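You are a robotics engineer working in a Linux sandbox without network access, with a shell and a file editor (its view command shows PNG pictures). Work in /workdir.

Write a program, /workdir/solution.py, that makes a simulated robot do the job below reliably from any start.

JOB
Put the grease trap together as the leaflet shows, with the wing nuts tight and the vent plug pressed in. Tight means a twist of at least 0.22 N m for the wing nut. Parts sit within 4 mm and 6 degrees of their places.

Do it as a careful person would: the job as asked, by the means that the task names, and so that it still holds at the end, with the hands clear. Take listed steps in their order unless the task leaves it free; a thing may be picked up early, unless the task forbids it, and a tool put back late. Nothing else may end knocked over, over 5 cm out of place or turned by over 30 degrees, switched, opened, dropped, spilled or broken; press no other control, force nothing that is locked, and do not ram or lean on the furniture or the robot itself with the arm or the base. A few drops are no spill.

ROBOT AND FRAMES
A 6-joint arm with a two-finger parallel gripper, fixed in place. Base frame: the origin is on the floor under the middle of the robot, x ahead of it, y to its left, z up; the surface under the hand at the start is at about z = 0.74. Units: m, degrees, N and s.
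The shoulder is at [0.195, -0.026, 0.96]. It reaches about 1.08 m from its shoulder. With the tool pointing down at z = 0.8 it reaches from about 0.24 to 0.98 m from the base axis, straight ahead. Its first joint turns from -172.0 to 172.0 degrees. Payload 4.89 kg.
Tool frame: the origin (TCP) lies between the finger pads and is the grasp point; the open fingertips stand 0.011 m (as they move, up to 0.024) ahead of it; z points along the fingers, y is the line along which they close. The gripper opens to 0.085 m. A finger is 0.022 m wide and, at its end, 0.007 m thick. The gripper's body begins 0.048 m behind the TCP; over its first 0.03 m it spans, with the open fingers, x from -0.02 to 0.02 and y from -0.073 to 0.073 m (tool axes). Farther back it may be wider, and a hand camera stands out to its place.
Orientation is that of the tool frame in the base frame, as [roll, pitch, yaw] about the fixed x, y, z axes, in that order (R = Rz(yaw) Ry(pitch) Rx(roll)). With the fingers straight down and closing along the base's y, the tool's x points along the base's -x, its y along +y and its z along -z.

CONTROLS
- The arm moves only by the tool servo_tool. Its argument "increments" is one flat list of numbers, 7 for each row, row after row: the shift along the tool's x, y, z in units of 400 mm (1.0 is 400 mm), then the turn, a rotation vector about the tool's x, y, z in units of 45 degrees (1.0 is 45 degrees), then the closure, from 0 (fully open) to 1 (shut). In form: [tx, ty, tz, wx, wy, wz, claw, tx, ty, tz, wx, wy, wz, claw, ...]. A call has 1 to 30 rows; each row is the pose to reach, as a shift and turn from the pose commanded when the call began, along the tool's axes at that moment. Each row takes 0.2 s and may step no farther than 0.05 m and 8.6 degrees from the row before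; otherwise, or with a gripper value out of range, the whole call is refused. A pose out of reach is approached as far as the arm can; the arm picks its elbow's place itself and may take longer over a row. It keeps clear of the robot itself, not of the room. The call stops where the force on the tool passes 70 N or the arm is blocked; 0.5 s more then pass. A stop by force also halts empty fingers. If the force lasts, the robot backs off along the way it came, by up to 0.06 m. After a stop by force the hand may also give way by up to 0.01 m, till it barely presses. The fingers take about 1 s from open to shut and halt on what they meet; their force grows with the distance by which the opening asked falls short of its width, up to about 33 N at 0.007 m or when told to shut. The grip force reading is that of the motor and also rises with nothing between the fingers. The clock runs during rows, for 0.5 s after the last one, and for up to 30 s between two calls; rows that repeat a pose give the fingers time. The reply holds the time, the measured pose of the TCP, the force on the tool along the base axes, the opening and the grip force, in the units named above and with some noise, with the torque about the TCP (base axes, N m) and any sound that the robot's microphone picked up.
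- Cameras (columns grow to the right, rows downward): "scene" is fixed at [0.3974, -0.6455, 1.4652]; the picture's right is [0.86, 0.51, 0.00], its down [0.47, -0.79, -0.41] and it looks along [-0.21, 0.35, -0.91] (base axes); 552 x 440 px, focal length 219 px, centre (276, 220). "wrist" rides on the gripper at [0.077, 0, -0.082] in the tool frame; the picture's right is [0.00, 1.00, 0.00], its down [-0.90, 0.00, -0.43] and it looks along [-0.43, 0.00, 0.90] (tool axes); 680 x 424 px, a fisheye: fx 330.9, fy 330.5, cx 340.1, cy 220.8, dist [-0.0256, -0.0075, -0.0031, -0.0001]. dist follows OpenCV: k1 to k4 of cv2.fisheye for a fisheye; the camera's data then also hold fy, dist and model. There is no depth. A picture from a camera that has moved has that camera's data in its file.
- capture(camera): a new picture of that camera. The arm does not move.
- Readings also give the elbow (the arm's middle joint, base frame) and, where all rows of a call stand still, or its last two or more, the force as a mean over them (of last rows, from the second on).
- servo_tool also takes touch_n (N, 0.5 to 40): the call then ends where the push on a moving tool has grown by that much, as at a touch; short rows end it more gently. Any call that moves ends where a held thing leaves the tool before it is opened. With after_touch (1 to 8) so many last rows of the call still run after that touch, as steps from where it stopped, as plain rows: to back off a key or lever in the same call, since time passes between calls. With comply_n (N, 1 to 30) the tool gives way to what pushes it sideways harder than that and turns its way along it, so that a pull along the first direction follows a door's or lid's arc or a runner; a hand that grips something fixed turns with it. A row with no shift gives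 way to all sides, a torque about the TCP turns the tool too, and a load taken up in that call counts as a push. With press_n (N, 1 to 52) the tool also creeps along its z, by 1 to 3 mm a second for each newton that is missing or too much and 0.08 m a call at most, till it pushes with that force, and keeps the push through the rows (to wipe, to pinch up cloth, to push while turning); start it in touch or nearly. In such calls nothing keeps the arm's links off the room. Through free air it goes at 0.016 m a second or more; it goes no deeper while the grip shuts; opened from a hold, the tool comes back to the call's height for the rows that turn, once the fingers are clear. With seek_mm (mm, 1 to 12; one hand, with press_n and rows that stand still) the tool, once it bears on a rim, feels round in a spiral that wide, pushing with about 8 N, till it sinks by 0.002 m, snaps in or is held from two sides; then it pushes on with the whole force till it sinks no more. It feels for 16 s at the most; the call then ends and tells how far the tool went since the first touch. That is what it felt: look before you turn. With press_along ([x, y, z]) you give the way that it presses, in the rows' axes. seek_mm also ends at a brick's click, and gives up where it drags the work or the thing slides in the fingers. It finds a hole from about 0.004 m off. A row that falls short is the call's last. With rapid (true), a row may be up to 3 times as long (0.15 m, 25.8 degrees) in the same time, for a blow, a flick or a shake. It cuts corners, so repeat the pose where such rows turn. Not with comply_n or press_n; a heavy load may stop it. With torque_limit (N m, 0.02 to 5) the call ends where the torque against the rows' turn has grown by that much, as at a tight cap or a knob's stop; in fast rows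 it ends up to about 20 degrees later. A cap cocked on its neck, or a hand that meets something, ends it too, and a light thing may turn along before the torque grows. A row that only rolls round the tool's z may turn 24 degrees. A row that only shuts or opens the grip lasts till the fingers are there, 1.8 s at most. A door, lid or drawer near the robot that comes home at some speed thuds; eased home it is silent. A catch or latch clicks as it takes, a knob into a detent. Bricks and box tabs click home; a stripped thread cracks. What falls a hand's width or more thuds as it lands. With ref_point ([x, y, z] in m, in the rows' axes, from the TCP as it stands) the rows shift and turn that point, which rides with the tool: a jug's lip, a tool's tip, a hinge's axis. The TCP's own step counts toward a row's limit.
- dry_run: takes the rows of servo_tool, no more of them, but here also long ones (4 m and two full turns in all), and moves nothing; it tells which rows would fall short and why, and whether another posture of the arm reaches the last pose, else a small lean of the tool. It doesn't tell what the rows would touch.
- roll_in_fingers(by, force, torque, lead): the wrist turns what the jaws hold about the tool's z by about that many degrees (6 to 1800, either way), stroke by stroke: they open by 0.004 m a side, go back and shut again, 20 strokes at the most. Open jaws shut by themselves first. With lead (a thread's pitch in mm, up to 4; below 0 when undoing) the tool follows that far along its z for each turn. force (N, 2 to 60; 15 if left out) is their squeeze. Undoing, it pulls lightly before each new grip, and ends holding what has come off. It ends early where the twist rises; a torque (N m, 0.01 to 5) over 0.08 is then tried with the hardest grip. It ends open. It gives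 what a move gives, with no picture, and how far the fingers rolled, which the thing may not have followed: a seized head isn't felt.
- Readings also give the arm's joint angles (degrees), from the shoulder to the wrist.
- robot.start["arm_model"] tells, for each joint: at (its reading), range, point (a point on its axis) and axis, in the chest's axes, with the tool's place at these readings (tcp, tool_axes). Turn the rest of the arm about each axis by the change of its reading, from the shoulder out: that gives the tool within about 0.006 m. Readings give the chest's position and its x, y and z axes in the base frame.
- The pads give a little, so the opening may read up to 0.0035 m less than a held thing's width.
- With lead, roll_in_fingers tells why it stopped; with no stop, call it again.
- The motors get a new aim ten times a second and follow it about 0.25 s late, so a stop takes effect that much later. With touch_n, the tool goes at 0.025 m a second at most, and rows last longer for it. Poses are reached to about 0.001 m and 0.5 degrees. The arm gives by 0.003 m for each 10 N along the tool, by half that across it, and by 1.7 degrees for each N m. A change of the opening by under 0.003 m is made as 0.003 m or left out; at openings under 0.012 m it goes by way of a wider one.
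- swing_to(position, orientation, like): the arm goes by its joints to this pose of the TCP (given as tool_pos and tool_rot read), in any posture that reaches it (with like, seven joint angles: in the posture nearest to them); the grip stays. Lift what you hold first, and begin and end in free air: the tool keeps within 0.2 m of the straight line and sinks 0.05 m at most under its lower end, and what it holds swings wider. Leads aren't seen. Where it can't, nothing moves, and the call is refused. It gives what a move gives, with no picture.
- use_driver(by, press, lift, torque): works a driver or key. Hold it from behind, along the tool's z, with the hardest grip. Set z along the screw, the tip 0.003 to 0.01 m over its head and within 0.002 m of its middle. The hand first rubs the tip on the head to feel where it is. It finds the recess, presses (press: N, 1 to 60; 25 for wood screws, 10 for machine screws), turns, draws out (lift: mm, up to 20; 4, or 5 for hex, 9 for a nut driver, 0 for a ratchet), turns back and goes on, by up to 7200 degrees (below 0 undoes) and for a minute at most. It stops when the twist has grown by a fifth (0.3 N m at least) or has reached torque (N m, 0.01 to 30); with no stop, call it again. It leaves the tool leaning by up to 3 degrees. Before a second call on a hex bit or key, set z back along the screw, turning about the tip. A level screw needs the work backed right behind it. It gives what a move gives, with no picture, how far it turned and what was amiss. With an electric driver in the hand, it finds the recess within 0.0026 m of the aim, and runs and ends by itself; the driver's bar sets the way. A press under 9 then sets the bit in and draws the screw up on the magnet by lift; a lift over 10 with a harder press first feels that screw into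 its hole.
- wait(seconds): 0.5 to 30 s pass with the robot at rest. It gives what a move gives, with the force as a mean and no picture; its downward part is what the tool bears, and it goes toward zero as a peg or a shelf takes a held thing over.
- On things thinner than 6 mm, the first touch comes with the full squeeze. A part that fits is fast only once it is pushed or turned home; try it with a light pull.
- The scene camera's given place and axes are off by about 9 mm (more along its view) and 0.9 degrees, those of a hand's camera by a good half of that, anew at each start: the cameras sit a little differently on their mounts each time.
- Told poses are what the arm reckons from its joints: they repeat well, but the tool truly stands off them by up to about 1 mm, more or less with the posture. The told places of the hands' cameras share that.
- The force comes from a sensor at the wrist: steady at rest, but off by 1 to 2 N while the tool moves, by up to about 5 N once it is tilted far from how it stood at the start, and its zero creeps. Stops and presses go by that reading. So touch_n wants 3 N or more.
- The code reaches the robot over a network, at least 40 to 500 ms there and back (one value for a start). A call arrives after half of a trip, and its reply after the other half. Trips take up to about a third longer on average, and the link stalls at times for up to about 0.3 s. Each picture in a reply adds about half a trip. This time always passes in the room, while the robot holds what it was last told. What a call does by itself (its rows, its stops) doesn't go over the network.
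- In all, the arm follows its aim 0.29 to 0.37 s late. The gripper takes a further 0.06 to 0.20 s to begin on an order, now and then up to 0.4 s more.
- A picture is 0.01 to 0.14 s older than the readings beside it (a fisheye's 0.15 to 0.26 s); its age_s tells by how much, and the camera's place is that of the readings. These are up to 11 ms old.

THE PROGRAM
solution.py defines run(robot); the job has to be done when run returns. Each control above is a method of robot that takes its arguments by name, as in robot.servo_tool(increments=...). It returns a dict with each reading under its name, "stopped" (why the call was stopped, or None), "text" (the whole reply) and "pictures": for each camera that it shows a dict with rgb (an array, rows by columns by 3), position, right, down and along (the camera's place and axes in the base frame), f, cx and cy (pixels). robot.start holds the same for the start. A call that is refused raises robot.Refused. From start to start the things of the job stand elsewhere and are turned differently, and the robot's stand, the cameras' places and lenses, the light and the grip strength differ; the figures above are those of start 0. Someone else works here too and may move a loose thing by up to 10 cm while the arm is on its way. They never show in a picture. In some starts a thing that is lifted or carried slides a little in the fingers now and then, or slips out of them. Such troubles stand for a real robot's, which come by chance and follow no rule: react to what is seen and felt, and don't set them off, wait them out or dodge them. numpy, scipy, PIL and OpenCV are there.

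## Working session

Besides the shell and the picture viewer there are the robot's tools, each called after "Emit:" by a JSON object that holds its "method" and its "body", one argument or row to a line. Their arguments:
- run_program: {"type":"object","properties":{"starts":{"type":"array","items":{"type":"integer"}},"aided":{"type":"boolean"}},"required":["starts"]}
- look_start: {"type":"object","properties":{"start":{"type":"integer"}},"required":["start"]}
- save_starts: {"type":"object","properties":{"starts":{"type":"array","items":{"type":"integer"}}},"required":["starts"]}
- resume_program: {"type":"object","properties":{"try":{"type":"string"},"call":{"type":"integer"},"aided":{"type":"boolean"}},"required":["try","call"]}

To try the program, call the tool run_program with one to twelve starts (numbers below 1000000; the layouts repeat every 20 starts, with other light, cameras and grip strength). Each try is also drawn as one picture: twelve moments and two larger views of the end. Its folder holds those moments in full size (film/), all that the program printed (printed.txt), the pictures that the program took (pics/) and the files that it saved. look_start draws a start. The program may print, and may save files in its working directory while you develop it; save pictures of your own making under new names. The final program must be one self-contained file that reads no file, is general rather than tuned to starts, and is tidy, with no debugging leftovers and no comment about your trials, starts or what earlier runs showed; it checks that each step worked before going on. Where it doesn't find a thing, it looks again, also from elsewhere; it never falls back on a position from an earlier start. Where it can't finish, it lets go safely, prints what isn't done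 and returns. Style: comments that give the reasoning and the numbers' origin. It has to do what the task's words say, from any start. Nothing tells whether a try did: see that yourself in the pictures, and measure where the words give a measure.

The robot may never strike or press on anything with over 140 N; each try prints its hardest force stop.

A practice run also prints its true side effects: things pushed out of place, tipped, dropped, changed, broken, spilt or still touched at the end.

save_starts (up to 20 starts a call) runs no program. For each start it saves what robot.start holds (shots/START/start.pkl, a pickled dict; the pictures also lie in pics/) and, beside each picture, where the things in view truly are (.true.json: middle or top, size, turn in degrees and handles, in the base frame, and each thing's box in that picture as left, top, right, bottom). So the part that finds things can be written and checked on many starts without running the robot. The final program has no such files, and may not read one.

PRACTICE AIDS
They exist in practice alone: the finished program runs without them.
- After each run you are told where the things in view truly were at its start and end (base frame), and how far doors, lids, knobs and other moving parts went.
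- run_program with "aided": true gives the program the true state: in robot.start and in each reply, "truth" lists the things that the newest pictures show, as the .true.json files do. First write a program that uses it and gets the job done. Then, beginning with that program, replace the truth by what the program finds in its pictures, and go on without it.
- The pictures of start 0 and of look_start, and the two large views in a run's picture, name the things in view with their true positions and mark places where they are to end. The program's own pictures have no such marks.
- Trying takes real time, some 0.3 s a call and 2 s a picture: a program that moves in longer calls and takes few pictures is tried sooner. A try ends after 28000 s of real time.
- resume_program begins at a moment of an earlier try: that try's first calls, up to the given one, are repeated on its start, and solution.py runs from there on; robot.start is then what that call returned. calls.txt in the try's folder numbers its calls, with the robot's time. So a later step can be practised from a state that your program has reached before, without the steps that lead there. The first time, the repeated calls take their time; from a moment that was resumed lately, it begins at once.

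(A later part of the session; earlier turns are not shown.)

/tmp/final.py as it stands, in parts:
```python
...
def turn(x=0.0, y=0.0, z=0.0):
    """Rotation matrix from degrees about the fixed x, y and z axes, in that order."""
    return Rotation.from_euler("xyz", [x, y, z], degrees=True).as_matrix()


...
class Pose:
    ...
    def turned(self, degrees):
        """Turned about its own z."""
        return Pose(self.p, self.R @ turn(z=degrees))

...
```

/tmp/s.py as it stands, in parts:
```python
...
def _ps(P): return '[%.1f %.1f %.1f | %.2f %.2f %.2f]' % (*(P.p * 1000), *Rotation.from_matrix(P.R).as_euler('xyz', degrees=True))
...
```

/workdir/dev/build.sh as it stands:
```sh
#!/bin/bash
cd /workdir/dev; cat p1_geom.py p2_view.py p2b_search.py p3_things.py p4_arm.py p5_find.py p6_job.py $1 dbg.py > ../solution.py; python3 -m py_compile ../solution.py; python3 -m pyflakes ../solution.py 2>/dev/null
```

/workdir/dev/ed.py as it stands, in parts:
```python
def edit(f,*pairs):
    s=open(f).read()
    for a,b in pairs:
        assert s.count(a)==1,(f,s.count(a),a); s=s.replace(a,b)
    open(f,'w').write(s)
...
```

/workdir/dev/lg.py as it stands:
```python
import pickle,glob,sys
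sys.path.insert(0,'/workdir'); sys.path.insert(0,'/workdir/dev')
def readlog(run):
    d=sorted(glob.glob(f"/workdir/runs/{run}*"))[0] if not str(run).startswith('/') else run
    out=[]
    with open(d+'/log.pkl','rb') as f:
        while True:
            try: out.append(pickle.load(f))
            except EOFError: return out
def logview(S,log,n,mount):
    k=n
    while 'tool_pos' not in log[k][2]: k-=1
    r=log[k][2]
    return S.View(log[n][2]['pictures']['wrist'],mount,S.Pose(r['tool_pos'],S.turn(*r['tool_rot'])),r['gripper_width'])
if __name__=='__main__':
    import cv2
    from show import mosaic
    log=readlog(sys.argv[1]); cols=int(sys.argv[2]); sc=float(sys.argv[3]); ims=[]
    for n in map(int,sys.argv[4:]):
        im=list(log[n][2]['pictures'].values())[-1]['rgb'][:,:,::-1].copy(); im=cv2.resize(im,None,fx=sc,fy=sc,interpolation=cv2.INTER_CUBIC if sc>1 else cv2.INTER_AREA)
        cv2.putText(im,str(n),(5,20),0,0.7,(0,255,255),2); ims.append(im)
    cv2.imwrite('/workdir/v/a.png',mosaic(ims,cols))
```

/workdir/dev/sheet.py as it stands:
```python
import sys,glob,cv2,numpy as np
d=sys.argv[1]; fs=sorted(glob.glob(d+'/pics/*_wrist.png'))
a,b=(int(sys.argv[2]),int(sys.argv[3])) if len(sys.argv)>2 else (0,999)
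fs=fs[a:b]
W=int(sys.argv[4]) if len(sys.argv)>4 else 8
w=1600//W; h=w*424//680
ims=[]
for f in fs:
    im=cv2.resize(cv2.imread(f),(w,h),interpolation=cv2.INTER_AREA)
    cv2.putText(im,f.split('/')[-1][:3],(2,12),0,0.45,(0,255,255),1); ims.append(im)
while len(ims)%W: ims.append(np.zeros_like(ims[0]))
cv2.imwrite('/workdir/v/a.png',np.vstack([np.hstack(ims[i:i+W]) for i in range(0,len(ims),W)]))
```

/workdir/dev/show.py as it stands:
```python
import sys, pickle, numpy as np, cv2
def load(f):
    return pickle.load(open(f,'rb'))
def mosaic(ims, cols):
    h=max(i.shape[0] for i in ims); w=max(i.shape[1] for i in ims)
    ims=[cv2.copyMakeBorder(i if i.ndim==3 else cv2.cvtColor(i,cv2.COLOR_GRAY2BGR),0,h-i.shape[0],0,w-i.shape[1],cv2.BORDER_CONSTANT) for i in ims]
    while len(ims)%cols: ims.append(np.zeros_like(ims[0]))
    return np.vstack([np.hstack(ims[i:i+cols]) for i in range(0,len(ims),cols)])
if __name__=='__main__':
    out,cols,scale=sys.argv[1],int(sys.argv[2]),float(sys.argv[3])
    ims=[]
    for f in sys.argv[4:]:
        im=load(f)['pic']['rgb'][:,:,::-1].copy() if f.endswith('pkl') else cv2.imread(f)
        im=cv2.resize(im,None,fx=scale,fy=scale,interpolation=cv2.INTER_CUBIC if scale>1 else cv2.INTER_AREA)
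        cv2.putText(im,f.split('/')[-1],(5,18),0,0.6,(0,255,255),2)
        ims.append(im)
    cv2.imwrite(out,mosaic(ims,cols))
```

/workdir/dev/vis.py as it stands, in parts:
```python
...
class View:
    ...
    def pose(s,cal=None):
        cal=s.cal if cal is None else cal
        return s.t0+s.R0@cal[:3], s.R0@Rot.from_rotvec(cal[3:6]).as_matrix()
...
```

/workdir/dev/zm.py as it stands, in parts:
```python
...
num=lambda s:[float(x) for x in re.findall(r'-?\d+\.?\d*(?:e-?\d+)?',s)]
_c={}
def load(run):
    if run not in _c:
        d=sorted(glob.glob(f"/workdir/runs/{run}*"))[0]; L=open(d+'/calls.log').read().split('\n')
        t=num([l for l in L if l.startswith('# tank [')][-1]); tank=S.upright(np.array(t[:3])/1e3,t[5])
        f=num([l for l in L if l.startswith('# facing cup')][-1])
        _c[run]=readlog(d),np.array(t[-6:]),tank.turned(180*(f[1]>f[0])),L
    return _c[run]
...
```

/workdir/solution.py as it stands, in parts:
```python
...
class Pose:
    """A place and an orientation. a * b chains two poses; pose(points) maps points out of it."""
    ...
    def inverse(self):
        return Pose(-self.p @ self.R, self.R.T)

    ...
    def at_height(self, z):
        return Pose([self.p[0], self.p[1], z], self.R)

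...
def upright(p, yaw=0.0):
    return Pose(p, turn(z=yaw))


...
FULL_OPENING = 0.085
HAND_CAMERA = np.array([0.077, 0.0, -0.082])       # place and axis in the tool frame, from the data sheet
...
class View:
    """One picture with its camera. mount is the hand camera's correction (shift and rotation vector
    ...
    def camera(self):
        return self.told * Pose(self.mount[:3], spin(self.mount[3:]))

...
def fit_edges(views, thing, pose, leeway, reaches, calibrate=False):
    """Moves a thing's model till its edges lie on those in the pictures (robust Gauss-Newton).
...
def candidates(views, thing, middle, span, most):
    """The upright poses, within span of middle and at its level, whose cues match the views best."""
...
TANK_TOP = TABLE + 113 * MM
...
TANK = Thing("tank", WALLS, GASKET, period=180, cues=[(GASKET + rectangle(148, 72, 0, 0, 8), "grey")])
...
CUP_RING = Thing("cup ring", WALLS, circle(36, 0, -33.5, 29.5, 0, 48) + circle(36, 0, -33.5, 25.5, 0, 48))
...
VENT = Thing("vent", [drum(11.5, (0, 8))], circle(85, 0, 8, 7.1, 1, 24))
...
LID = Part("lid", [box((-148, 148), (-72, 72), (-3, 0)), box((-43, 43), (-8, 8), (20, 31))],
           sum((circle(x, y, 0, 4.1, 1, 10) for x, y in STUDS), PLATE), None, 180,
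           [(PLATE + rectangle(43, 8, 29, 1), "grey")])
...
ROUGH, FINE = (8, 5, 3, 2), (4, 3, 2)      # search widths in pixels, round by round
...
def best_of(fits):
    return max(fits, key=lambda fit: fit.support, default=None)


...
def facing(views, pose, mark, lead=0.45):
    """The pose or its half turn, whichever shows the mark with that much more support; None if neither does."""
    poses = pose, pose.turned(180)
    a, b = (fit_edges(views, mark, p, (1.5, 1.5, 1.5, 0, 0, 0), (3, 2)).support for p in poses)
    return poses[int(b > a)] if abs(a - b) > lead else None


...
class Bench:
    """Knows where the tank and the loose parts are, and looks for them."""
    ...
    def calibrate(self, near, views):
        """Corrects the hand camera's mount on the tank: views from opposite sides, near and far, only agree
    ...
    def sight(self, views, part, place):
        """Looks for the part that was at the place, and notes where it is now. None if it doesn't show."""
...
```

View /workdir/v/b.png

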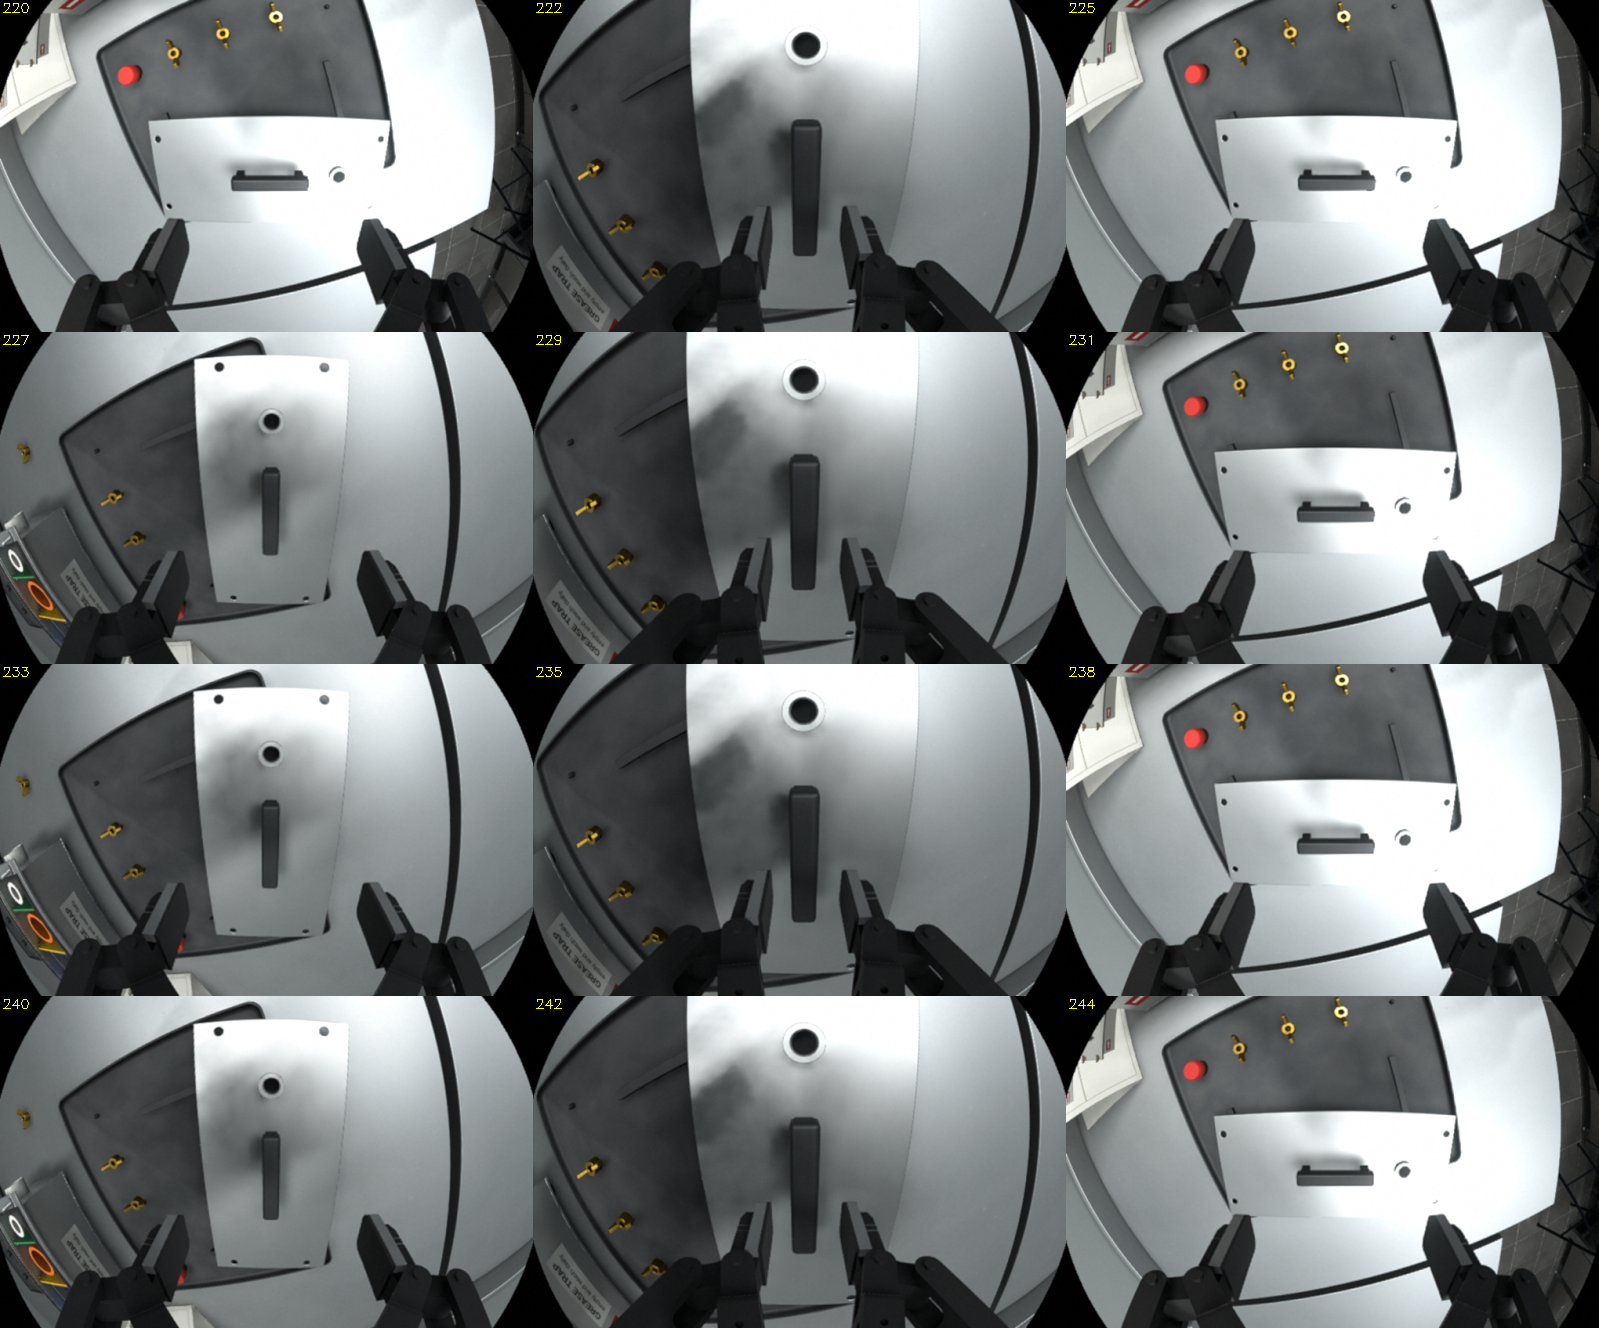

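```bash
cd /workdir/dev; ./build.sh; cp ../solution.py /workdir/dev/dbgsol.py; cp old/final_038.py ../solution.py; cat ../runs/038_start439/pics/222_wrist.json; cat > rp.py <<'E'
# replays the pictures of a tidy run
import sys,glob,json,numpy as np,cv2
import dbgsol as S
from dbgsol import *
said=[]
S._say=lambda *a:said.append(a)
class Run:
    def __init__(s,run):
        s.d=sorted(glob.glob(f'/workdir/runs/{run}*'))[0]+'/pics/'
        s.ns=[int(f.split('/')[-1].split('_')[0]) for f in sorted(glob.glob(s.d+'*_wrist.png'))]
        s.mount=np.zeros(6)
        lensR=np.stack([[0,1,0],[-0.903,0,-0.43],[-0.43,0,0.903]],1); u,_,vt=np.linalg.svd(lensR)
        s.lens=Pose(HAND_CAMERA,u@vt)
        class A: mount=s.mount
        b=s.bench=Bench(A())
        views=[s.view(n) for n in s.ns[1:8]]
        fits=[fit_edges([views[0]],TANK,p,(10,10,15,0,0,3),ROUGH) for p in candidates([views[0]],TANK,np.r_[views[0].camera.p[:2],TANK_TOP],0.3,2)]
        b.tank=best_of(fits).pose.at_height(TANK_TOP)
        b.tank=facing(views[3:5],b.calibrate(views[3:5],views),CUP_RING,0.12)
    def view(s,n,opening=FULL_OPENING):
        p=json.load(open(s.d+'%03d_wrist.json'%n)); p=p.get('wrist',p); p['rgb']=cv2.imread(s.d+'%03d_wrist.png'%n)[:,:,::-1].copy()
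        return View(p,s.mount,View(p).told*s.lens.inverse(),opening)
E
cat > t77.py <<'E'
from rp import *
r=Run('038_start439'); b=r.bench; print(S._ps(b.tank),r.mount.round(4))
for f,sd,n in [(220,None,222),(225,227,229),(231,233,235),(238,240,242),(326,328,330)]:
    far=r.view(f); near=r.view(n,0.035); b.places[LID]=[]
    vs=[far]+([r.view(sd)] if sd else [])
    said.clear(); seen=b.sight(vs,LID,upright([.692,.412,.753]))
    print(f,'seen',S._ps(seen),[x for x in said if x[0]!='matches'])
    fit=fit_edges([far,near],LID,seen,LID.leeway,ROUGH); said.clear()
    print('  fit',S._ps(fit.pose),fit.support,bool(facing([near],fit.pose,VENT)),said)
    v=fit_edges([near],VENT,fit.pose,(3,3,0,0,0,0),ROUGH); print('  vent',(fit.pose.inverse()*v.pose).p*1e3,v.support)
    v=fit_edges([near],VENT,fit.pose,(3,3,5,0,0,0),ROUGH); print('  vent',(fit.pose.inverse()*v.pose).p*1e3,v.support)
    fit=fit_edges(vs+[near],LID,seen,LID.leeway,ROUGH); said.clear()
    print('  all',S._ps(fit.pose),fit.support,bool(facing([near],fit.pose,VENT)),said)
E
python3 t77.py
```

```text
{"position": [0.622, 0.435, 0.9092], "right": [0.3251, 0.9456, 0.0153], "down": [0.8554, -0.3009, 0.4215], "along": [0.4031, -0.1239, -0.9067], "f": 330.9, "cx": 340.1, "cy": 220.8, "fy": 330.5, "dist": [-0.0256, -0.0075, -0.0031, -0.0001], "model": "fisheye", "age_s": 0.212}[724.9 61.2 853.0 | 0.00 0.00 174.33] [-0.0033  0.0009 -0.0044  0.009  -0.003   0.0008]
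220 seen [693.3 411.9 757.0 | -0.98 -0.66 161.18] [('facing', 'vent', np.float64(1.0), np.float64(0.0)), ('facing', 'vent', np.float64(0.0), np.float64(0.0))]
  fit [692.8 412.5 756.2 | -1.46 0.00 160.94] 0.8109243697478992 False [('facing', 'vent', np.float64(0.33), np.float64(0.0))]
  vent [ 0.19043481 -0.10135234  0.        ] 0.3333333333333333
  vent [-0.03813401 -0.42116179 12.07245672] 1.0
  all [692.8 412.5 756.2 | -1.46 0.00 160.94] 0.8109243697478992 False [('facing', 'vent', np.float64(0.33), np.float64(0.0))]
225 seen [692.1 413.0 756.2 | -1.60 0.27 160.94] [('facing', 'vent', np.float64(0.9), np.float64(0.0))]
  fit [693.0 412.6 756.5 | -1.53 0.06 160.96] 0.8235294117647058 False [('facing', 'vent', np.float64(0.33), np.float64(0.0))]
  vent [ 1.17259191e-01 -1.00924678e+00 -1.11022302e-13] 0.4166666666666667
  vent [ 0.34473224 -0.35269334 12.2442687 ] 1.0
  all [692.2 413.0 756.5 | -1.61 0.18 160.96] 0.8183962264150944 False [('facing', 'vent', np.float64(0.42), np.float64(0.0))]
231 seen [692.3 413.2 755.9 | -1.13 0.24 160.88] [('facing', 'vent', np.float64(0.98), np.float64(0.0))]
  fit [693.2 412.5 756.4 | -0.82 0.04 160.85] 0.8143459915611815 False [('facing', 'vent', np.float64(0.33), np.float64(0.0))]
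  vent [ 0.23763313 -0.33457043  0.        ] 0.375
  vent [ 0.5127961   0.09733198 12.48638412] 1.0
  all [692.4 413.0 756.4 | -1.02 0.18 160.91] 0.8226950354609929 False [('facing', 'vent', np.float64(0.33), np.float64(0.0))]
238 seen [692.2 413.0 755.9 | -1.21 0.23 160.91] [('facing', 'vent', np.float64(0.94), np.float64(0.0))]
  fit [693.3 412.6 756.0 | -1.25 -0.02 160.90] 0.7899159663865546 False [('facing', 'vent', np.float64(0.38), np.float64(0.0))]
  vent [ 0.15036641 -0.40775261  0.        ] 0.375
  vent [ 0.39677827 -0.24428802 12.35870278] 1.0
  all [692.3 413.0 756.1 | -1.36 0.15 160.93] 0.8089622641509434 False [('facing', 'vent', np.float64(0.38), np.float64(0.0))]
326 seen [692.2 413.0 756.0 | -1.40 0.21 160.91] [('facing', 'vent', np.float64(1.0), np.float64(0.0))]
  fit [693.0 412.5 756.2 | -1.39 0.01 160.93] 0.8361344537815126 True [('facing', 'vent', np.float64(0.5), np.float64(0.0))]
  vent [ 4.35580517e-01 -8.25368454e-01 -1.11022302e-13] 0.375
  vent [ 0.25735535 -0.37732973 12.37467706] 1.0
  all [692.2 412.9 756.3 | -1.42 0.14 160.93] 0.7877358490566038 False [('facing', 'vent', np.float64(0.38), np.float64(0.0))]
```

```bash
cd /workdir/dev; grep -n "def facing" -A8 p5_find.py; cat > t78.py <<'E'
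from zm import *
import zm, dbgsol as D
from dbgsol import *
D._say=lambda *a:None
zm.S=D
for d in sorted(glob.glob('/workdir/runs/03[23]_start*')+glob.glob('/workdir/runs/02[67]_start*')):
    run=d.split('/')[-1]
    try: L=load(run)[3]
    except Exception as e: continue
    out=[]
    for k,l in enumerate(L):
        if l.startswith('# near') and k+2<len(L) and any(x.startswith('# facing vent') for x in L[k+1:k+3]):
            v=num(l); pose=Pose(np.array(v[6:9])/1e3,turn(*v[9:12]))
            n=int([x for x in L[:k] if 'capture' in x][-1].split()[0]); near=view(run,n)
            r=[]
            for z in 1.5,5:
                fs=[fit_edges([near],VENT,p,(1.5,1.5,z,0,0,0),(3,2)) for p in (pose,pose.turned(180))]
                f=best_of(fs); r.append('%.2f/%.2f dz%+.1f'%(f.support,min(x.support for x in fs),(f.pose.p[2]-pose.p[2])*1e3))
            out.append(' '.join(r))
    print(run,out); zm._c.clear()
E
python3 t78.py
```

```text
26:def facing(views, pose, mark, lead=0.45):
27-    """The pose or its half turn, whichever shows the mark with that much more support; None if neither does."""
28-    poses = pose, pose.turned(180)
29-    a, b = (fit_edges(views, mark, p, (1.5, 1.5, 1.5, 0, 0, 0), (3, 2)).support for p in poses)
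30-    _say('facing', mark.name, round(a, 2), round(b, 2))  #DBG
31-    return poses[int(b > a)] if abs(a - b) > lead else None
32-
33-
34-def matches(views, shapes, middle, span, most=4, floors=(TRAY,)):
026_start120 ['0.96/0.00 dz-0.1 0.96/0.00 dz-0.2']
026_start121 []
026_start122 ['0.96/0.00 dz+0.3 0.96/0.00 dz+0.5']
026_start125 ['0.38/0.00 dz+0.3 1.00/0.00 dz+12.1', '0.46/0.00 dz+0.5 1.00/0.00 dz+12.3']
026_start126 ['1.00/0.00 dz-0.1 1.00/0.00 dz-0.2']
026_start132 ['0.54/0.00 dz+0.5 0.71/0.00 dz+5.7']
026_start133 ['1.00/0.00 dz-0.6 1.00/0.00 dz-1.0', '1.00/0.00 dz-0.5 1.00/0.00 dz-0.9']
026_start135 ['0.71/0.00 dz-0.3 0.71/0.00 dz-0.5']
026_start136 ['1.00/0.00 dz-0.4 1.00/0.00 dz-0.6']
026_start137 ['1.00/0.00 dz-0.4 1.00/0.00 dz-0.7']
026_start138 ['1.00/0.00 dz-0.5 1.00/0.00 dz-0.9']
026_start139 ['0.62/0.00 dz+0.9 0.71/0.00 dz+5.1']
027_start121 []
027_start123 ['0.62/0.00 dz+0.5 0.71/0.00 dz+3.2']
027_start124 ['1.00/0.00 dz-0.3 1.00/0.00 dz-0.5']
027_start127 ['0.96/0.00 dz+0.1 0.96/0.00 dz+0.2']
027_start128 ['1.00/0.00 dz-0.3 1.00/0.00 dz-0.6']
027_start129 ['0.46/0.00 dz+0.7 1.00/0.00 dz+9.3']
027_start130 ['1.00/0.00 dz-0.7 1.00/0.00 dz-1.2', '1.00/0.00 dz-0.6 1.00/0.00 dz-1.1']
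027_start131 ['1.00/0.00 dz-0.7 1.00/0.00 dz-1.1']
027_start134 ['1.00/0.00 dz-0.5 1.00/0.00 dz-0.8']
027_start140 ['1.00/0.04 dz+0.0 1.00/0.04 dz+0.1']
027_start141 ['0.50/0.00 dz+0.2 0.54/0.00 dz+2.1']
027_start146 ['1.00/0.00 dz-0.6 1.00/0.00 dz-1.1']
032_start412 ['0.50/0.00 dz+0.3 0.58/0.00 dz+3.9']
032_start413 ['1.00/0.00 dz-0.2 1.00/0.00 dz-0.4']
032_start414 ['1.00/0.00 dz-0.5 1.00/0.00 dz-0.9']
032_start415 ['0.83/0.00 dz-0.0 0.83/0.00 dz-0.0']
032_start416 ['1.00/0.00 dz-0.3 1.00/0.00 dz-0.4']
032_start417 ['1.00/0.00 dz+0.0 1.00/0.00 dz+0.0']
032_start418 ['0.96/0.00 dz-0.3 0.96/0.00 dz-0.5']
032_start419 ['0.54/0.00 dz+1.1 0.67/0.00 dz+6.0']
032_start420 ['0.96/0.00 dz-0.2 0.96/0.00 dz-0.4']
032_start421 ['0.62/0.00 dz+0.8 0.79/0.00 dz+5.2']
032_start422 ['1.00/0.08 dz+0.2 1.00/0.08 dz+0.4']
032_start423 ['0.79/0.00 dz+0.3 0.75/0.00 dz+1.7']
033_start424 ['1.00/0.00 dz-0.4 1.00/0.00 dz-0.6']
033_start425 ['0.50/0.00 dz+0.3 1.00/0.00 dz+12.5']
033_start426 ['1.00/0.00 dz-0.1 1.00/0.00 dz-0.1']
033_start427 ['1.00/0.00 dz-0.1 1.00/0.00 dz-0.3']
033_start428 ['1.00/0.00 dz-0.2 1.00/0.00 dz-0.4', '1.00/0.00 dz+0.0 1.00/0.00 dz+0.0']
033_start429 ['0.42/0.00 dz+0.3 1.00/0.00 dz+12.7', '0.38/0.00 dz+0.3 1.00/0.00 dz+12.3', '0.38/0.00 dz+0.3 1.00/0.00 dz+12.5', '0.54/0.00 dz+0.6 0.62/0.00 dz+4.6']
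033_start430 ['0.96/0.00 dz-0.3 0.92/0.00 dz-0.5', '1.00/0.00 dz-0.3 1.00/0.00 dz-0.5']
033_start431 ['1.00/0.00 dz-0.5 1.00/0.00 dz-0.9']
033_start432 ['0.46/0.00 dz+0.2 0.83/0.00 dz+9.4']
033_start433 ['0.96/0.00 dz-0.5 0.96/0.00 dz-0.9']
033_start434 ['1.00/0.00 dz-0.2 1.00/0.00 dz-0.3']
033_start435 ['0.92/0.00 dz+0.2 0.92/0.00 dz+0.3']
```

```bash
cd /workdir/dev; cat > t79.py <<'E'
from zm import *
import zm, dbgsol as D
from dbgsol import *
D._say=lambda *a:None
zm.S=D
for d in sorted(glob.glob('/workdir/runs/03[23]_start*')):
    run=d.split('/')[-1]; log,mount,tank,L=load(run); out=[]
    for k,l in enumerate(L):
        if l.startswith('# matches lid') and L[k+1].startswith('# facing vent'):
            caps=[int(x.split()[0]) for x in L[:k] if 'capture' in x]; v=view(run,caps[-1])
            for m in re.findall(r"\('(\[.*?\])', \(([\d.]+)\)",l):
                x=num(m[0]); pose=Pose(np.array(x[:3])/1e3,turn(*x[3:]))
                r=[[round(fit_edges([v],VENT,p,(1.5,1.5,z,0,0,0),(3,2)).support,2) for p in (pose,pose.turned(180))] for z in (1.5,5)]
                out.append('%s:%s'%(m[1],' '.join('%.2f/%.2f'%(max(q),min(q)) for q in r)))
    last=[l for l in L if l.startswith('# facing vent')][-1]
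    print(run[-3:],out,last[9:]); zm._c.clear()
E
python3 t79.py
```

```text
412 ['0.7:1.00/0.00 1.00/0.00'] vent 1.0 0.0
413 ['0.97:1.00/0.00 1.00/0.00'] vent 0.79 0.0
414 ['0.88:1.00/0.00 1.00/0.00', '0.46:0.29/0.00 0.25/0.00'] vent 0.92 0.0
415 ['0.94:1.00/0.00 1.00/0.00', '0.52:0.25/0.21 0.25/0.21'] vent 1.0 0.0
416 ['0.83:1.00/0.00 1.00/0.00'] vent 1.0 0.0
417 ['0.77:1.00/0.00 1.00/0.00', '0.43:0.54/0.00 0.54/0.00'] vent 0.75 0.0
418 ['0.82:1.00/0.00 1.00/0.00'] vent 0.96 0.0
419 ['0.81:1.00/0.00 1.00/0.00'] vent 1.0 0.0
420 ['0.94:1.00/0.00 1.00/0.00', '0.41:0.42/0.00 0.42/0.00'] vent 1.0 0.0
421 ['0.84:1.00/0.00 1.00/0.00'] vent 1.0 0.0
422 ['0.67:1.00/0.00 1.00/0.00'] vent 0.88 0.04
423 ['0.84:1.00/0.00 1.00/0.00', '0.43:0.25/0.00 0.25/0.00'] vent 1.0 0.0
424 ['0.98:1.00/0.00 1.00/0.00', '0.41:0.38/0.00 0.46/0.00'] vent 0.83 0.0
425 ['0.88:1.00/0.00 1.00/0.00'] vent 1.0 0.0
426 ['0.95:1.00/0.00 1.00/0.00', '0.58:0.21/0.00 0.25/0.00'] vent 0.96 0.0
427 ['0.9:1.00/0.00 1.00/0.00', '0.42:0.21/0.17 0.25/0.21'] vent 1.0 0.0
428 ['0.9:1.00/0.00 1.00/0.00', '0.43:0.12/0.00 0.12/0.00', '0.89:1.00/0.00 1.00/0.00', '0.42:0.08/0.00 0.17/0.00'] vent 0.92 0.0
429 ['0.76:1.00/0.00 1.00/0.00', '0.77:1.00/0.00 1.00/0.00', '0.79:1.00/0.00 1.00/0.00', '0.44:0.12/0.00 0.12/0.00', '0.76:1.00/0.00 1.00/0.00', '0.79:1.00/0.00 1.00/0.00', '0.45:0.12/0.00 0.12/0.00', '0.74:1.00/0.00 1.00/0.00', '0.78:1.00/0.00 1.00/0.00', '0.42:0.12/0.00 0.12/0.00'] vent 1.0 0.0
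430 ['0.86:1.00/0.00 1.00/0.00', '0.86:1.00/0.00 1.00/0.00'] vent 0.71 0.0
431 ['0.79:1.00/0.00 1.00/0.00'] vent 1.0 0.08
432 ['0.7:1.00/0.00 1.00/0.00'] vent 1.0 0.0
433 ['0.96:1.00/0.00 1.00/0.00', '0.42:0.33/0.00 0.33/0.00'] vent 1.0 0.0
434 ['0.93:1.00/0.00 1.00/0.00', '0.51:0.21/0.00 0.21/0.00'] vent 1.0 0.0
435 ['0.85:1.00/0.00 1.00/0.00', '0.54:0.21/0.17 0.25/0.21'] vent 1.0 0.0
```

```bash
cd /workdir/dev; for s in 436 437 438 439 440 441 442 443 444 445 446 447; do echo $s $(ls ../runs/038_start$s/pics/*_wrist.png | wc -l); done; ls ../runs/038_start440/pics | grep png | cut -c1-3| tr '\n' ' '; echo; ls ../runs/038_start444/pics | grep png | cut -c1-3 | tr '\n' ' '; echo; for s in 440 444; do awk '{ if ($2-p>14) print FILENAME, $0, $2-p; p=$2 }' ../runs/038_start$s/calls.txt | cut -d/ -f3- | tr '\n' ';' | sed 's/038_start4..\/calls.txt//g'; echo; done; python3 sheet.py ../runs/038_start440 36 84 8; cp ../v/a.png ../v/b.png; python3 sheet.py ../runs/038_start444 34 82 8
```

```text
436 65
437 67
438 65
439 122
440 68
441 66
442 69
443 72
444 69
445 74
446 66
447 67
000 000 009 011 014 017 020 022 025 028 031 036 040 056 059 064 068 083 086 090 094 112 114 119 123 138 140 144 148 160 163 167 170 183 185 189 193 206 208 213 217 229 231 233 251 254 256 260 263 307 309 311 315 320 364 366 368 372 376 416 418 420 424 428 473 475 477 482 485 
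000 000 003 006 009 011 015 017 020 024 027 032 036 053 056 061 065 080 083 087 091 106 108 113 116 129 131 136 139 152 154 159 162 176 179 183 186 198 201 205 208 220 222 225 227 231 234 280 282 284 288 291 336 338 342 345 387 389 391 396 398 417 419 421 425 428 468 470 474 478 
 20 71.0 s servo_tool 21.4;
 15 64.5 s servo_tool 23.9; 134 412.6 s servo_tool 21.2;
```

```bash
cd /workdir; md5sum solution.py dev/old/final_038.py; wc -l solution.py; grep -n "def facing" -A32 dev/p5_find.py; grep -n "facing(" dev/p*.py
```

```text
6a9c0815273579bf1cf2f09a037d639c  solution.py
6a9c0815273579bf1cf2f09a037d639c  dev/old/final_038.py
1823 solution.py
26:def facing(views, pose, mark, lead=0.45):
27-    """The pose or its half turn, whichever shows the mark with that much more support; None if neither does."""
28-    poses = pose, pose.turned(180)
29-    a, b = (fit_edges(views, mark, p, (1.5, 1.5, 1.5, 0, 0, 0), (3, 2)).support for p in poses)
30-    _say('facing', mark.name, round(a, 2), round(b, 2))  #DBG
31-    return poses[int(b > a)] if abs(a - b) > lead else None
32-
33-
34-def matches(views, shapes, middle, span, most=4, floors=(TRAY,)):
35-    """The poses within span of middle in which the views show a part in one of its shapes, on one
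36-    of the floors, best first."""
37-    # The contour of what lies on its side isn't level, so two views may blur it where each alone doesn't.
38-    searches = [(shape, views) for shape in shapes]
39-    if len(views) > 1:
40-        searches += [(shape, [view]) for shape in shapes[1:] for view in views[:2]]
41-    fits = []
42-    for (shape, seen), floor in product(searches, floors):
43-        level = floor - TRAY + shape.level
44-        for pose in candidates(seen, shape, np.r_[middle[:2], level], span, most):
45-            # A baffle's cue is a mere line, which its window or holes may draw aside, so it needs the wider search.
46-            fit = fit_edges(views, shape, pose, shape.leeway, ROUGH if shape in BAFFLES else FINE)
47-            # From above, only the height tells the pipes apart (by 30 mm), or the plug from itself head down (by
48-            # 12 mm). So a fit loses rank once it is farther off its level than a tray's floor is off the table.
49-            off = abs(fit.pose.p[2] - level) / MM
50-            if off < 15 and (shape is shapes[0] or (fit.pose * shape.inside).tilt > TIPPED):
51-                fits.append((0.015 * max(0, off - 4) - fit.support, fit, shape))
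52-    lying = [ranked for ranked in fits if ranked[2] is LYING_BASKET]
53-    if lying and len(floors) == 1 and all(fit.support <= shape.doubt for _, fit, shape in fits):
54-        fits = [(0, propped(views, cheapest(lying)[1]), LYING_BASKET)]
55-    _say('matches', shapes[0].name, [(_ps(f.pose * s.inside), round(f.support, 2), f.count) for _, f, s in fits if f.support > 0.4])  #DBG
56-    found = []
57-    for _, fit, shape in sorted(fits, key=lambda ranked: ranked[0]):
58-        pose = fit.pose * shape.inside
dev/p5_find.py:26:def facing(views, pose, mark, lead=0.45):
dev/p5_find.py:273:            self.tank = tank and facing(near, tank, CUP_RING, 0.12)
dev/p5_find.py:356:            found = [pose for pose in (facing(views, pose, VENT) for pose in found) if pose]
dev/p6_job.py:113:                agrees = facing([near], pose, VENT)
dev/p6_job.py:443:            lid = facing([view], fit.pose, VENT)
```

```bash
cd /workdir; sed -n 1,32p dev/p5_find.py; sed -n 262,280p dev/p5_find.py; sed -n 345,362p dev/p5_find.py; sed -n 85,135p dev/p6_job.py; sed -n 430,460p dev/p6_job.py
```

```text
# ----------------------------------------------------------------------------------------------
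# Finding things
# ----------------------------------------------------------------------------------------------

ROUGH, FINE = (8, 5, 3, 2), (4, 3, 2)      # search widths in pixels, round by round
CLEAR = 0.93                               # at this height the empty hand passes over the finished trap
MOVED = 0.13                               # how far around its last place a thing is looked for first
SIDES = (0.03, 0.3), (0.03, -0.3), (-0.15, 0.12), (-0.15, -0.12), (0.1, 0)      # of the tank: ahead and to the left


def apart(a, b):
    return np.linalg.norm(a.p[:2] - b.p[:2])


def best_of(fits):
    return max(fits, key=lambda fit: fit.support, default=None)


def cheapest(ways):
    """Of tuples that begin with a cost, the one with the least."""
    return min(ways, key=lambda way: way[0])


def facing(views, pose, mark, lead=0.45):
    """The pose or its half turn, whichever shows the mark with that much more support; None if neither does."""
    poses = pose, pose.turned(180)
    a, b = (fit_edges(views, mark, p, (1.5, 1.5, 1.5, 0, 0, 0), (3, 2)).support for p in poses)
    _say('facing', mark.name, round(a, 2), round(b, 2))  #DBG
    return poses[int(b > a)] if abs(a - b) > lead else None


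    def survey(self):
        """Takes an overview, with two near views of the tank from opposite sides, and notes where everything is."""
        self.arm.swing_off_mast()
        for _ in range(3):
            self.arm.mount[:] = 0
            views = [self.find_tank(), self.look_over(0.03, 0.3, 0), self.look_over(0.03, 0.3, 90)]
            yaw = self.outward(self.tank.yaw) + 90
            near = [self.look_at(self.tank.p, 0.2, yaw + half, -22) for half in (0, 180)]
            views += near + [self.look_over(0.03, -0.3, -90), self.look_over(0.03, -0.3, 0)]
            tank = self.calibrate(near, views)
            self.tank = tank and facing(near, tank, CUP_RING, 0.12)
            if self.tank:
                return self.note_places(views)
        raise Trouble("the tank couldn't be measured")

    def note_places(self, views):
        parts = [part for part, _ in STEPS]
        for part in dict(STEPS):
        taken = [self.tank * seat for _, seat in self.fitted]
        self.places[part] = [pose for pose in matches(views, shapes, middle, 0.16, 4, TANK_TOP - np.arange(6) * 12 * MM)
                             if self.over_tank(pose.p, 20 * MM)
                             and all(np.linalg.norm(pose.p - seat.p) > 12 * MM for seat in taken)][:1]
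        return next(iter(self.places[part]), None)

    def sight(self, views, part, place):
        """Looks for the part that was at the place, and notes where it is now. None if it doesn't show."""
        self.forget(part, place)
        found = self.loose(views, part, place.p, MOVED)
        if part is LID:
            found = [pose for pose in (facing(views, pose, VENT) for pose in found) if pose]
        if not found:
            return None
        place = min(found, key=lambda pose: apart(pose, place)) if part is NUT else found[0]
        self.forget(part, place)
        self.places[part].insert(0, place)
        return place
        pose, grasp, seat = self.plan(part, pose, seat)
        self.arm.travel((pose * grasp).raised(part.top - part.grip_z + 22 * MM), CLEAR, part.opening)
        return pose, grasp, seat

    def approach(self, part, seat):
        """Brings the open fingers over the part. It is measured from two views at right angles, the
        second from just over it; they agree only if it hasn't been moved in between."""
        arm, bench = self.arm, self.bench
        for attempt in range(TRIES):
            place = bench.place_of(part)
            pose, grasp, _ = self.plan(part, upright(place.p, place.yaw), seat)
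            far = bench.look_for(place, 1.07, bench.outward(pose.yaw + 90))
            seen = bench.sight([far], part, place)
            if attempt or not seen or self.lies_badly(part, seen, seat):      # one view may mistake how it lies
                side = bench.look_for(seen or place, 1.02, bench.outward(pose.yaw))
                seen = bench.sight([far, side], part, seen or place)
                if seen and self.lies_badly(part, seen, seat):
                    self.set_aside(part, seen)
                    continue
            if not seen:
                if lying := bench.in_tank(part, place):
                    self.set_aside(part, lying)
                continue
            pose, grasp, turned_seat = self.hover(part, seen, seat)
            near = arm.look()
            pose = fit_edges([far, near], part, pose, part.leeway, ROUGH).pose
            _c = fit_edges([near], part, pose, (0,) * 6, (2,)); _say('near', _ps(seen), _ps(pose), 0, 0, round(_c.support, 2), _c.count); _truth(part, pose)  #DBG
            if part is LID:      # its long edges would fit anywhere along them, so it is known by its vent
                agrees = facing([near], pose, VENT)
            else:
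                agrees = fit_edges([near], part, pose, (0,) * 6, (2,)).support > 0.8 * part.doubt
            if agrees:
                return pose, grasp, turned_seat
        raise Trouble(f"the {part.name} couldn't be made out from near by")

    def lies_badly(self, part, place, seat):
        """Whether the part has tipped over, or is a small one that leaves the hand no room for its proper grip."""
        if part.long or place.tilt > TIPPED:
            return place.tilt > TIPPED
        pose, grasp, _ = self.plan(part, place, seat)
        free = room(pose * grasp, hand_points(part.opening), self.bench.obstacles(pose.p, but=pose))
        return free < 4 * MM or self.by_a_rim(part, place)

    def by_a_rim(self, part, place):
        """Whether it is a standing nut at whose hub the fingers were barred. Only a nut is as low as a tray's rim."""
        return (part is NUT and place.tilt < TIPPED and apart(place, Pose(self.bench.spare)) > 30 * MM
                and any(apart(place, hand) < 20 * MM for hand in self.barred))

    def stances(self, pose, point, width, floor, yaws):
        """The ways to grip the part at the pose by that width at the point, as (cost, yaw, pitch, hand), best first."""
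        points, obstacles = hand_points(width + 16 * MM), self.bench.obstacles(point, but=pose)
        return proud

    def check_seat(self, part, seat):
        proud = self.feel(part, seat)
        if not -3.5 * MM < proud < 2.5 * MM:      # a firm push reads 1 mm too deep
            raise Astray(f"the {part.name} isn't seated", (self.bench.tank * seat).raised(proud) if proud > 0 else None)

    def check_lid(self, seat):
        """Checks the lid by sight. From now on it hides the gasket, and the tank is followed by it."""
        bench = self.bench
        for across in 90, 0, 45:
            view = bench.look_at(bench.tank.p, 0.24, bench.outward(bench.tank.yaw + across), -15)
            fit = fit_edges([view], LID, bench.tank * seat, (3, 3, 0, 0, 0, 1), ROUGH)
            lid = facing([view], fit.pose, VENT)
            _say('lid', _ps(bench.tank.inverse() * fit.pose), round(fit.support, 2), fit.count)  #DBG
            if lid and abs(wrap(lid.yaw - bench.tank.yaw)) > 90:
                raise Astray("the lid's vent is at the wrong end", lid)
            if lid:
                bench.landmark = CLOSED_TANK, bench.tank.inverse() * lid
                return
        raise Trouble("the lid couldn't be made out on the tank")

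    def start_nut(self, seat):
        """Gives the nut that rests on its stud the first turn, under a light push so that the thread catches."""
        arm, hand = self.arm, self.bench.tank * seat * NUT.grasp()      # a new grip, upright and on the stud's axis
        arm.settle(hand.at_height(max(hand.p[2], arm.aim.p[2])))
        arm.lower(hand.p[2])
        arm.grip(0)
        if not self.holding(NUT):
            raise Astray("the wing nut isn't on its stud", None)
        arm.press(4, 5)
```

```bash
cd /workdir/dev; cat final.sh; cat ed.py; ls t77* t78* t79*; cat t79.py
```

```text
#!/bin/bash
cd /workdir/dev; cat p1_geom.py p2_view.py p2b_search.py p3_things.py p4_arm.py p5_find.py p6_job.py | grep -v '#DBG' > ${1:-../solution.py}; python3 -m py_compile ${1:-../solution.py}; python3 -m pyflakes ${1:-../solution.py} 2>/dev/null
awk 'length>120 {print FNR": "length}' ${1:-../solution.py}; grep -n '_say\|_truth\|_spy\|_ps(' ${1:-../solution.py}; wc -l ${1:-../solution.py}
def edit(f,*pairs):
    s=open(f).read()
    for a,b in pairs:
        assert s.count(a)==1,(f,s.count(a),a); s=s.replace(a,b)
    open(f,'w').write(s)
def between(f,a,b,new):
    s=open(f).read(); i=s.index(a); j=s.index(b,i); open(f,'w').write(s[:i]+new+s[j:])
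t77.py
t78.py
t79.py
from zm import *
import zm, dbgsol as D
from dbgsol import *
D._say=lambda *a:None
zm.S=D
for d in sorted(glob.glob('/workdir/runs/03[23]_start*')):
    run=d.split('/')[-1]; log,mount,tank,L=load(run); out=[]
    for k,l in enumerate(L):
        if l.startswith('# matches lid') and L[k+1].startswith('# facing vent'):
            caps=[int(x.split()[0]) for x in L[:k] if 'capture' in x]; v=view(run,caps[-1])
            for m in re.findall(r"\('(\[.*?\])', \(([\d.]+)\)",l):
                x=num(m[0]); pose=Pose(np.array(x[:3])/1e3,turn(*x[3:]))
                r=[[round(fit_edges([v],VENT,p,(1.5,1.5,z,0,0,0),(3,2)).support,2) for p in (pose,pose.turned(180))] for z in (1.5,5)]
                out.append('%s:%s'%(m[1],' '.join('%.2f/%.2f'%(max(q),min(q)) for q in r)))
    last=[l for l in L if l.startswith('# facing vent')][-1]
    print(run[-3:],out,last[9:]); zm._c.clear()
```

```bash
cd /workdir/dev; python3 - <<'E'
from ed import edit
edit('p5_find.py',
('''def facing(views, pose, mark, lead=0.45):
    """The pose or its half turn, whichever shows the mark with that much more support; None if neither does."""
    poses = pose, pose.turned(180)
    a, b = (fit_edges(views, mark, p, (1.5, 1.5, 1.5, 0, 0, 0), (3, 2)).support for p in poses)
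''','''def facing(views, pose, mark, lead=0.45):
    """The pose or its half turn, whichever shows the mark with that much more support; None if neither does."""
    poses = pose, pose.turned(180)
    depth = 5 if mark is VENT else 1.5      # the light brings out either the upper or the lower edge of the vent's bore
    a, b = (fit_edges(views, mark, p, (1.5, 1.5, depth, 0, 0, 0), (3, 2)).support for p in poses)
'''))
edit('p6_job.py',
('agrees = facing([near], pose, VENT)','agrees = facing([near], pose, VENT, 0.35)'))
E
./final.sh; python3 unused.py ../solution.py; diff ../solution.py old/final_038.py; cp ../solution.py old/final_039.py; md5sum ../solution.py; grep -n "^VENT" -B2 -A4 ../solution.py
```

```text
1824 ../solution.py
unused global run
888,889c888
<     depth = 5 if mark is VENT else 1.5      # the light brings out either the upper or the lower edge of the vent's bore
<     a, b = (fit_edges(views, mark, p, (1.5, 1.5, depth, 0, 0, 0), (3, 2)).support for p in poses)
---
>     a, b = (fit_edges(views, mark, p, (1.5, 1.5, 1.5, 0, 0, 0), (3, 2)).support for p in poses)
1363c1362
<                 agrees = facing([near], pose, VENT, 0.35)
---
>                 agrees = facing([near], pose, VENT)
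65aeba393c4b208934505c879321572a  ../solution.py
655-
656-# The lid's origin is in the middle of its plate; x points to the vent. It may lie aslant on its tray's rails.
657:VENT = Thing("vent", [drum(11.5, (0, 8))], circle(85, 0, 8, 7.1, 1, 24))
658-PLATE = rectangle(148, 72, 0, 0, 6)
659-LID = Part("lid", [box((-148, 148), (-72, 72), (-3, 0)), box((-43, 43), (-8, 8), (20, 31))],
660-           sum((circle(x, y, 0, 4.1, 1, 10) for x, y in STUDS), PLATE), None, 180,
661-           [(PLATE + rectangle(43, 8, 29, 1), "grey")])
```

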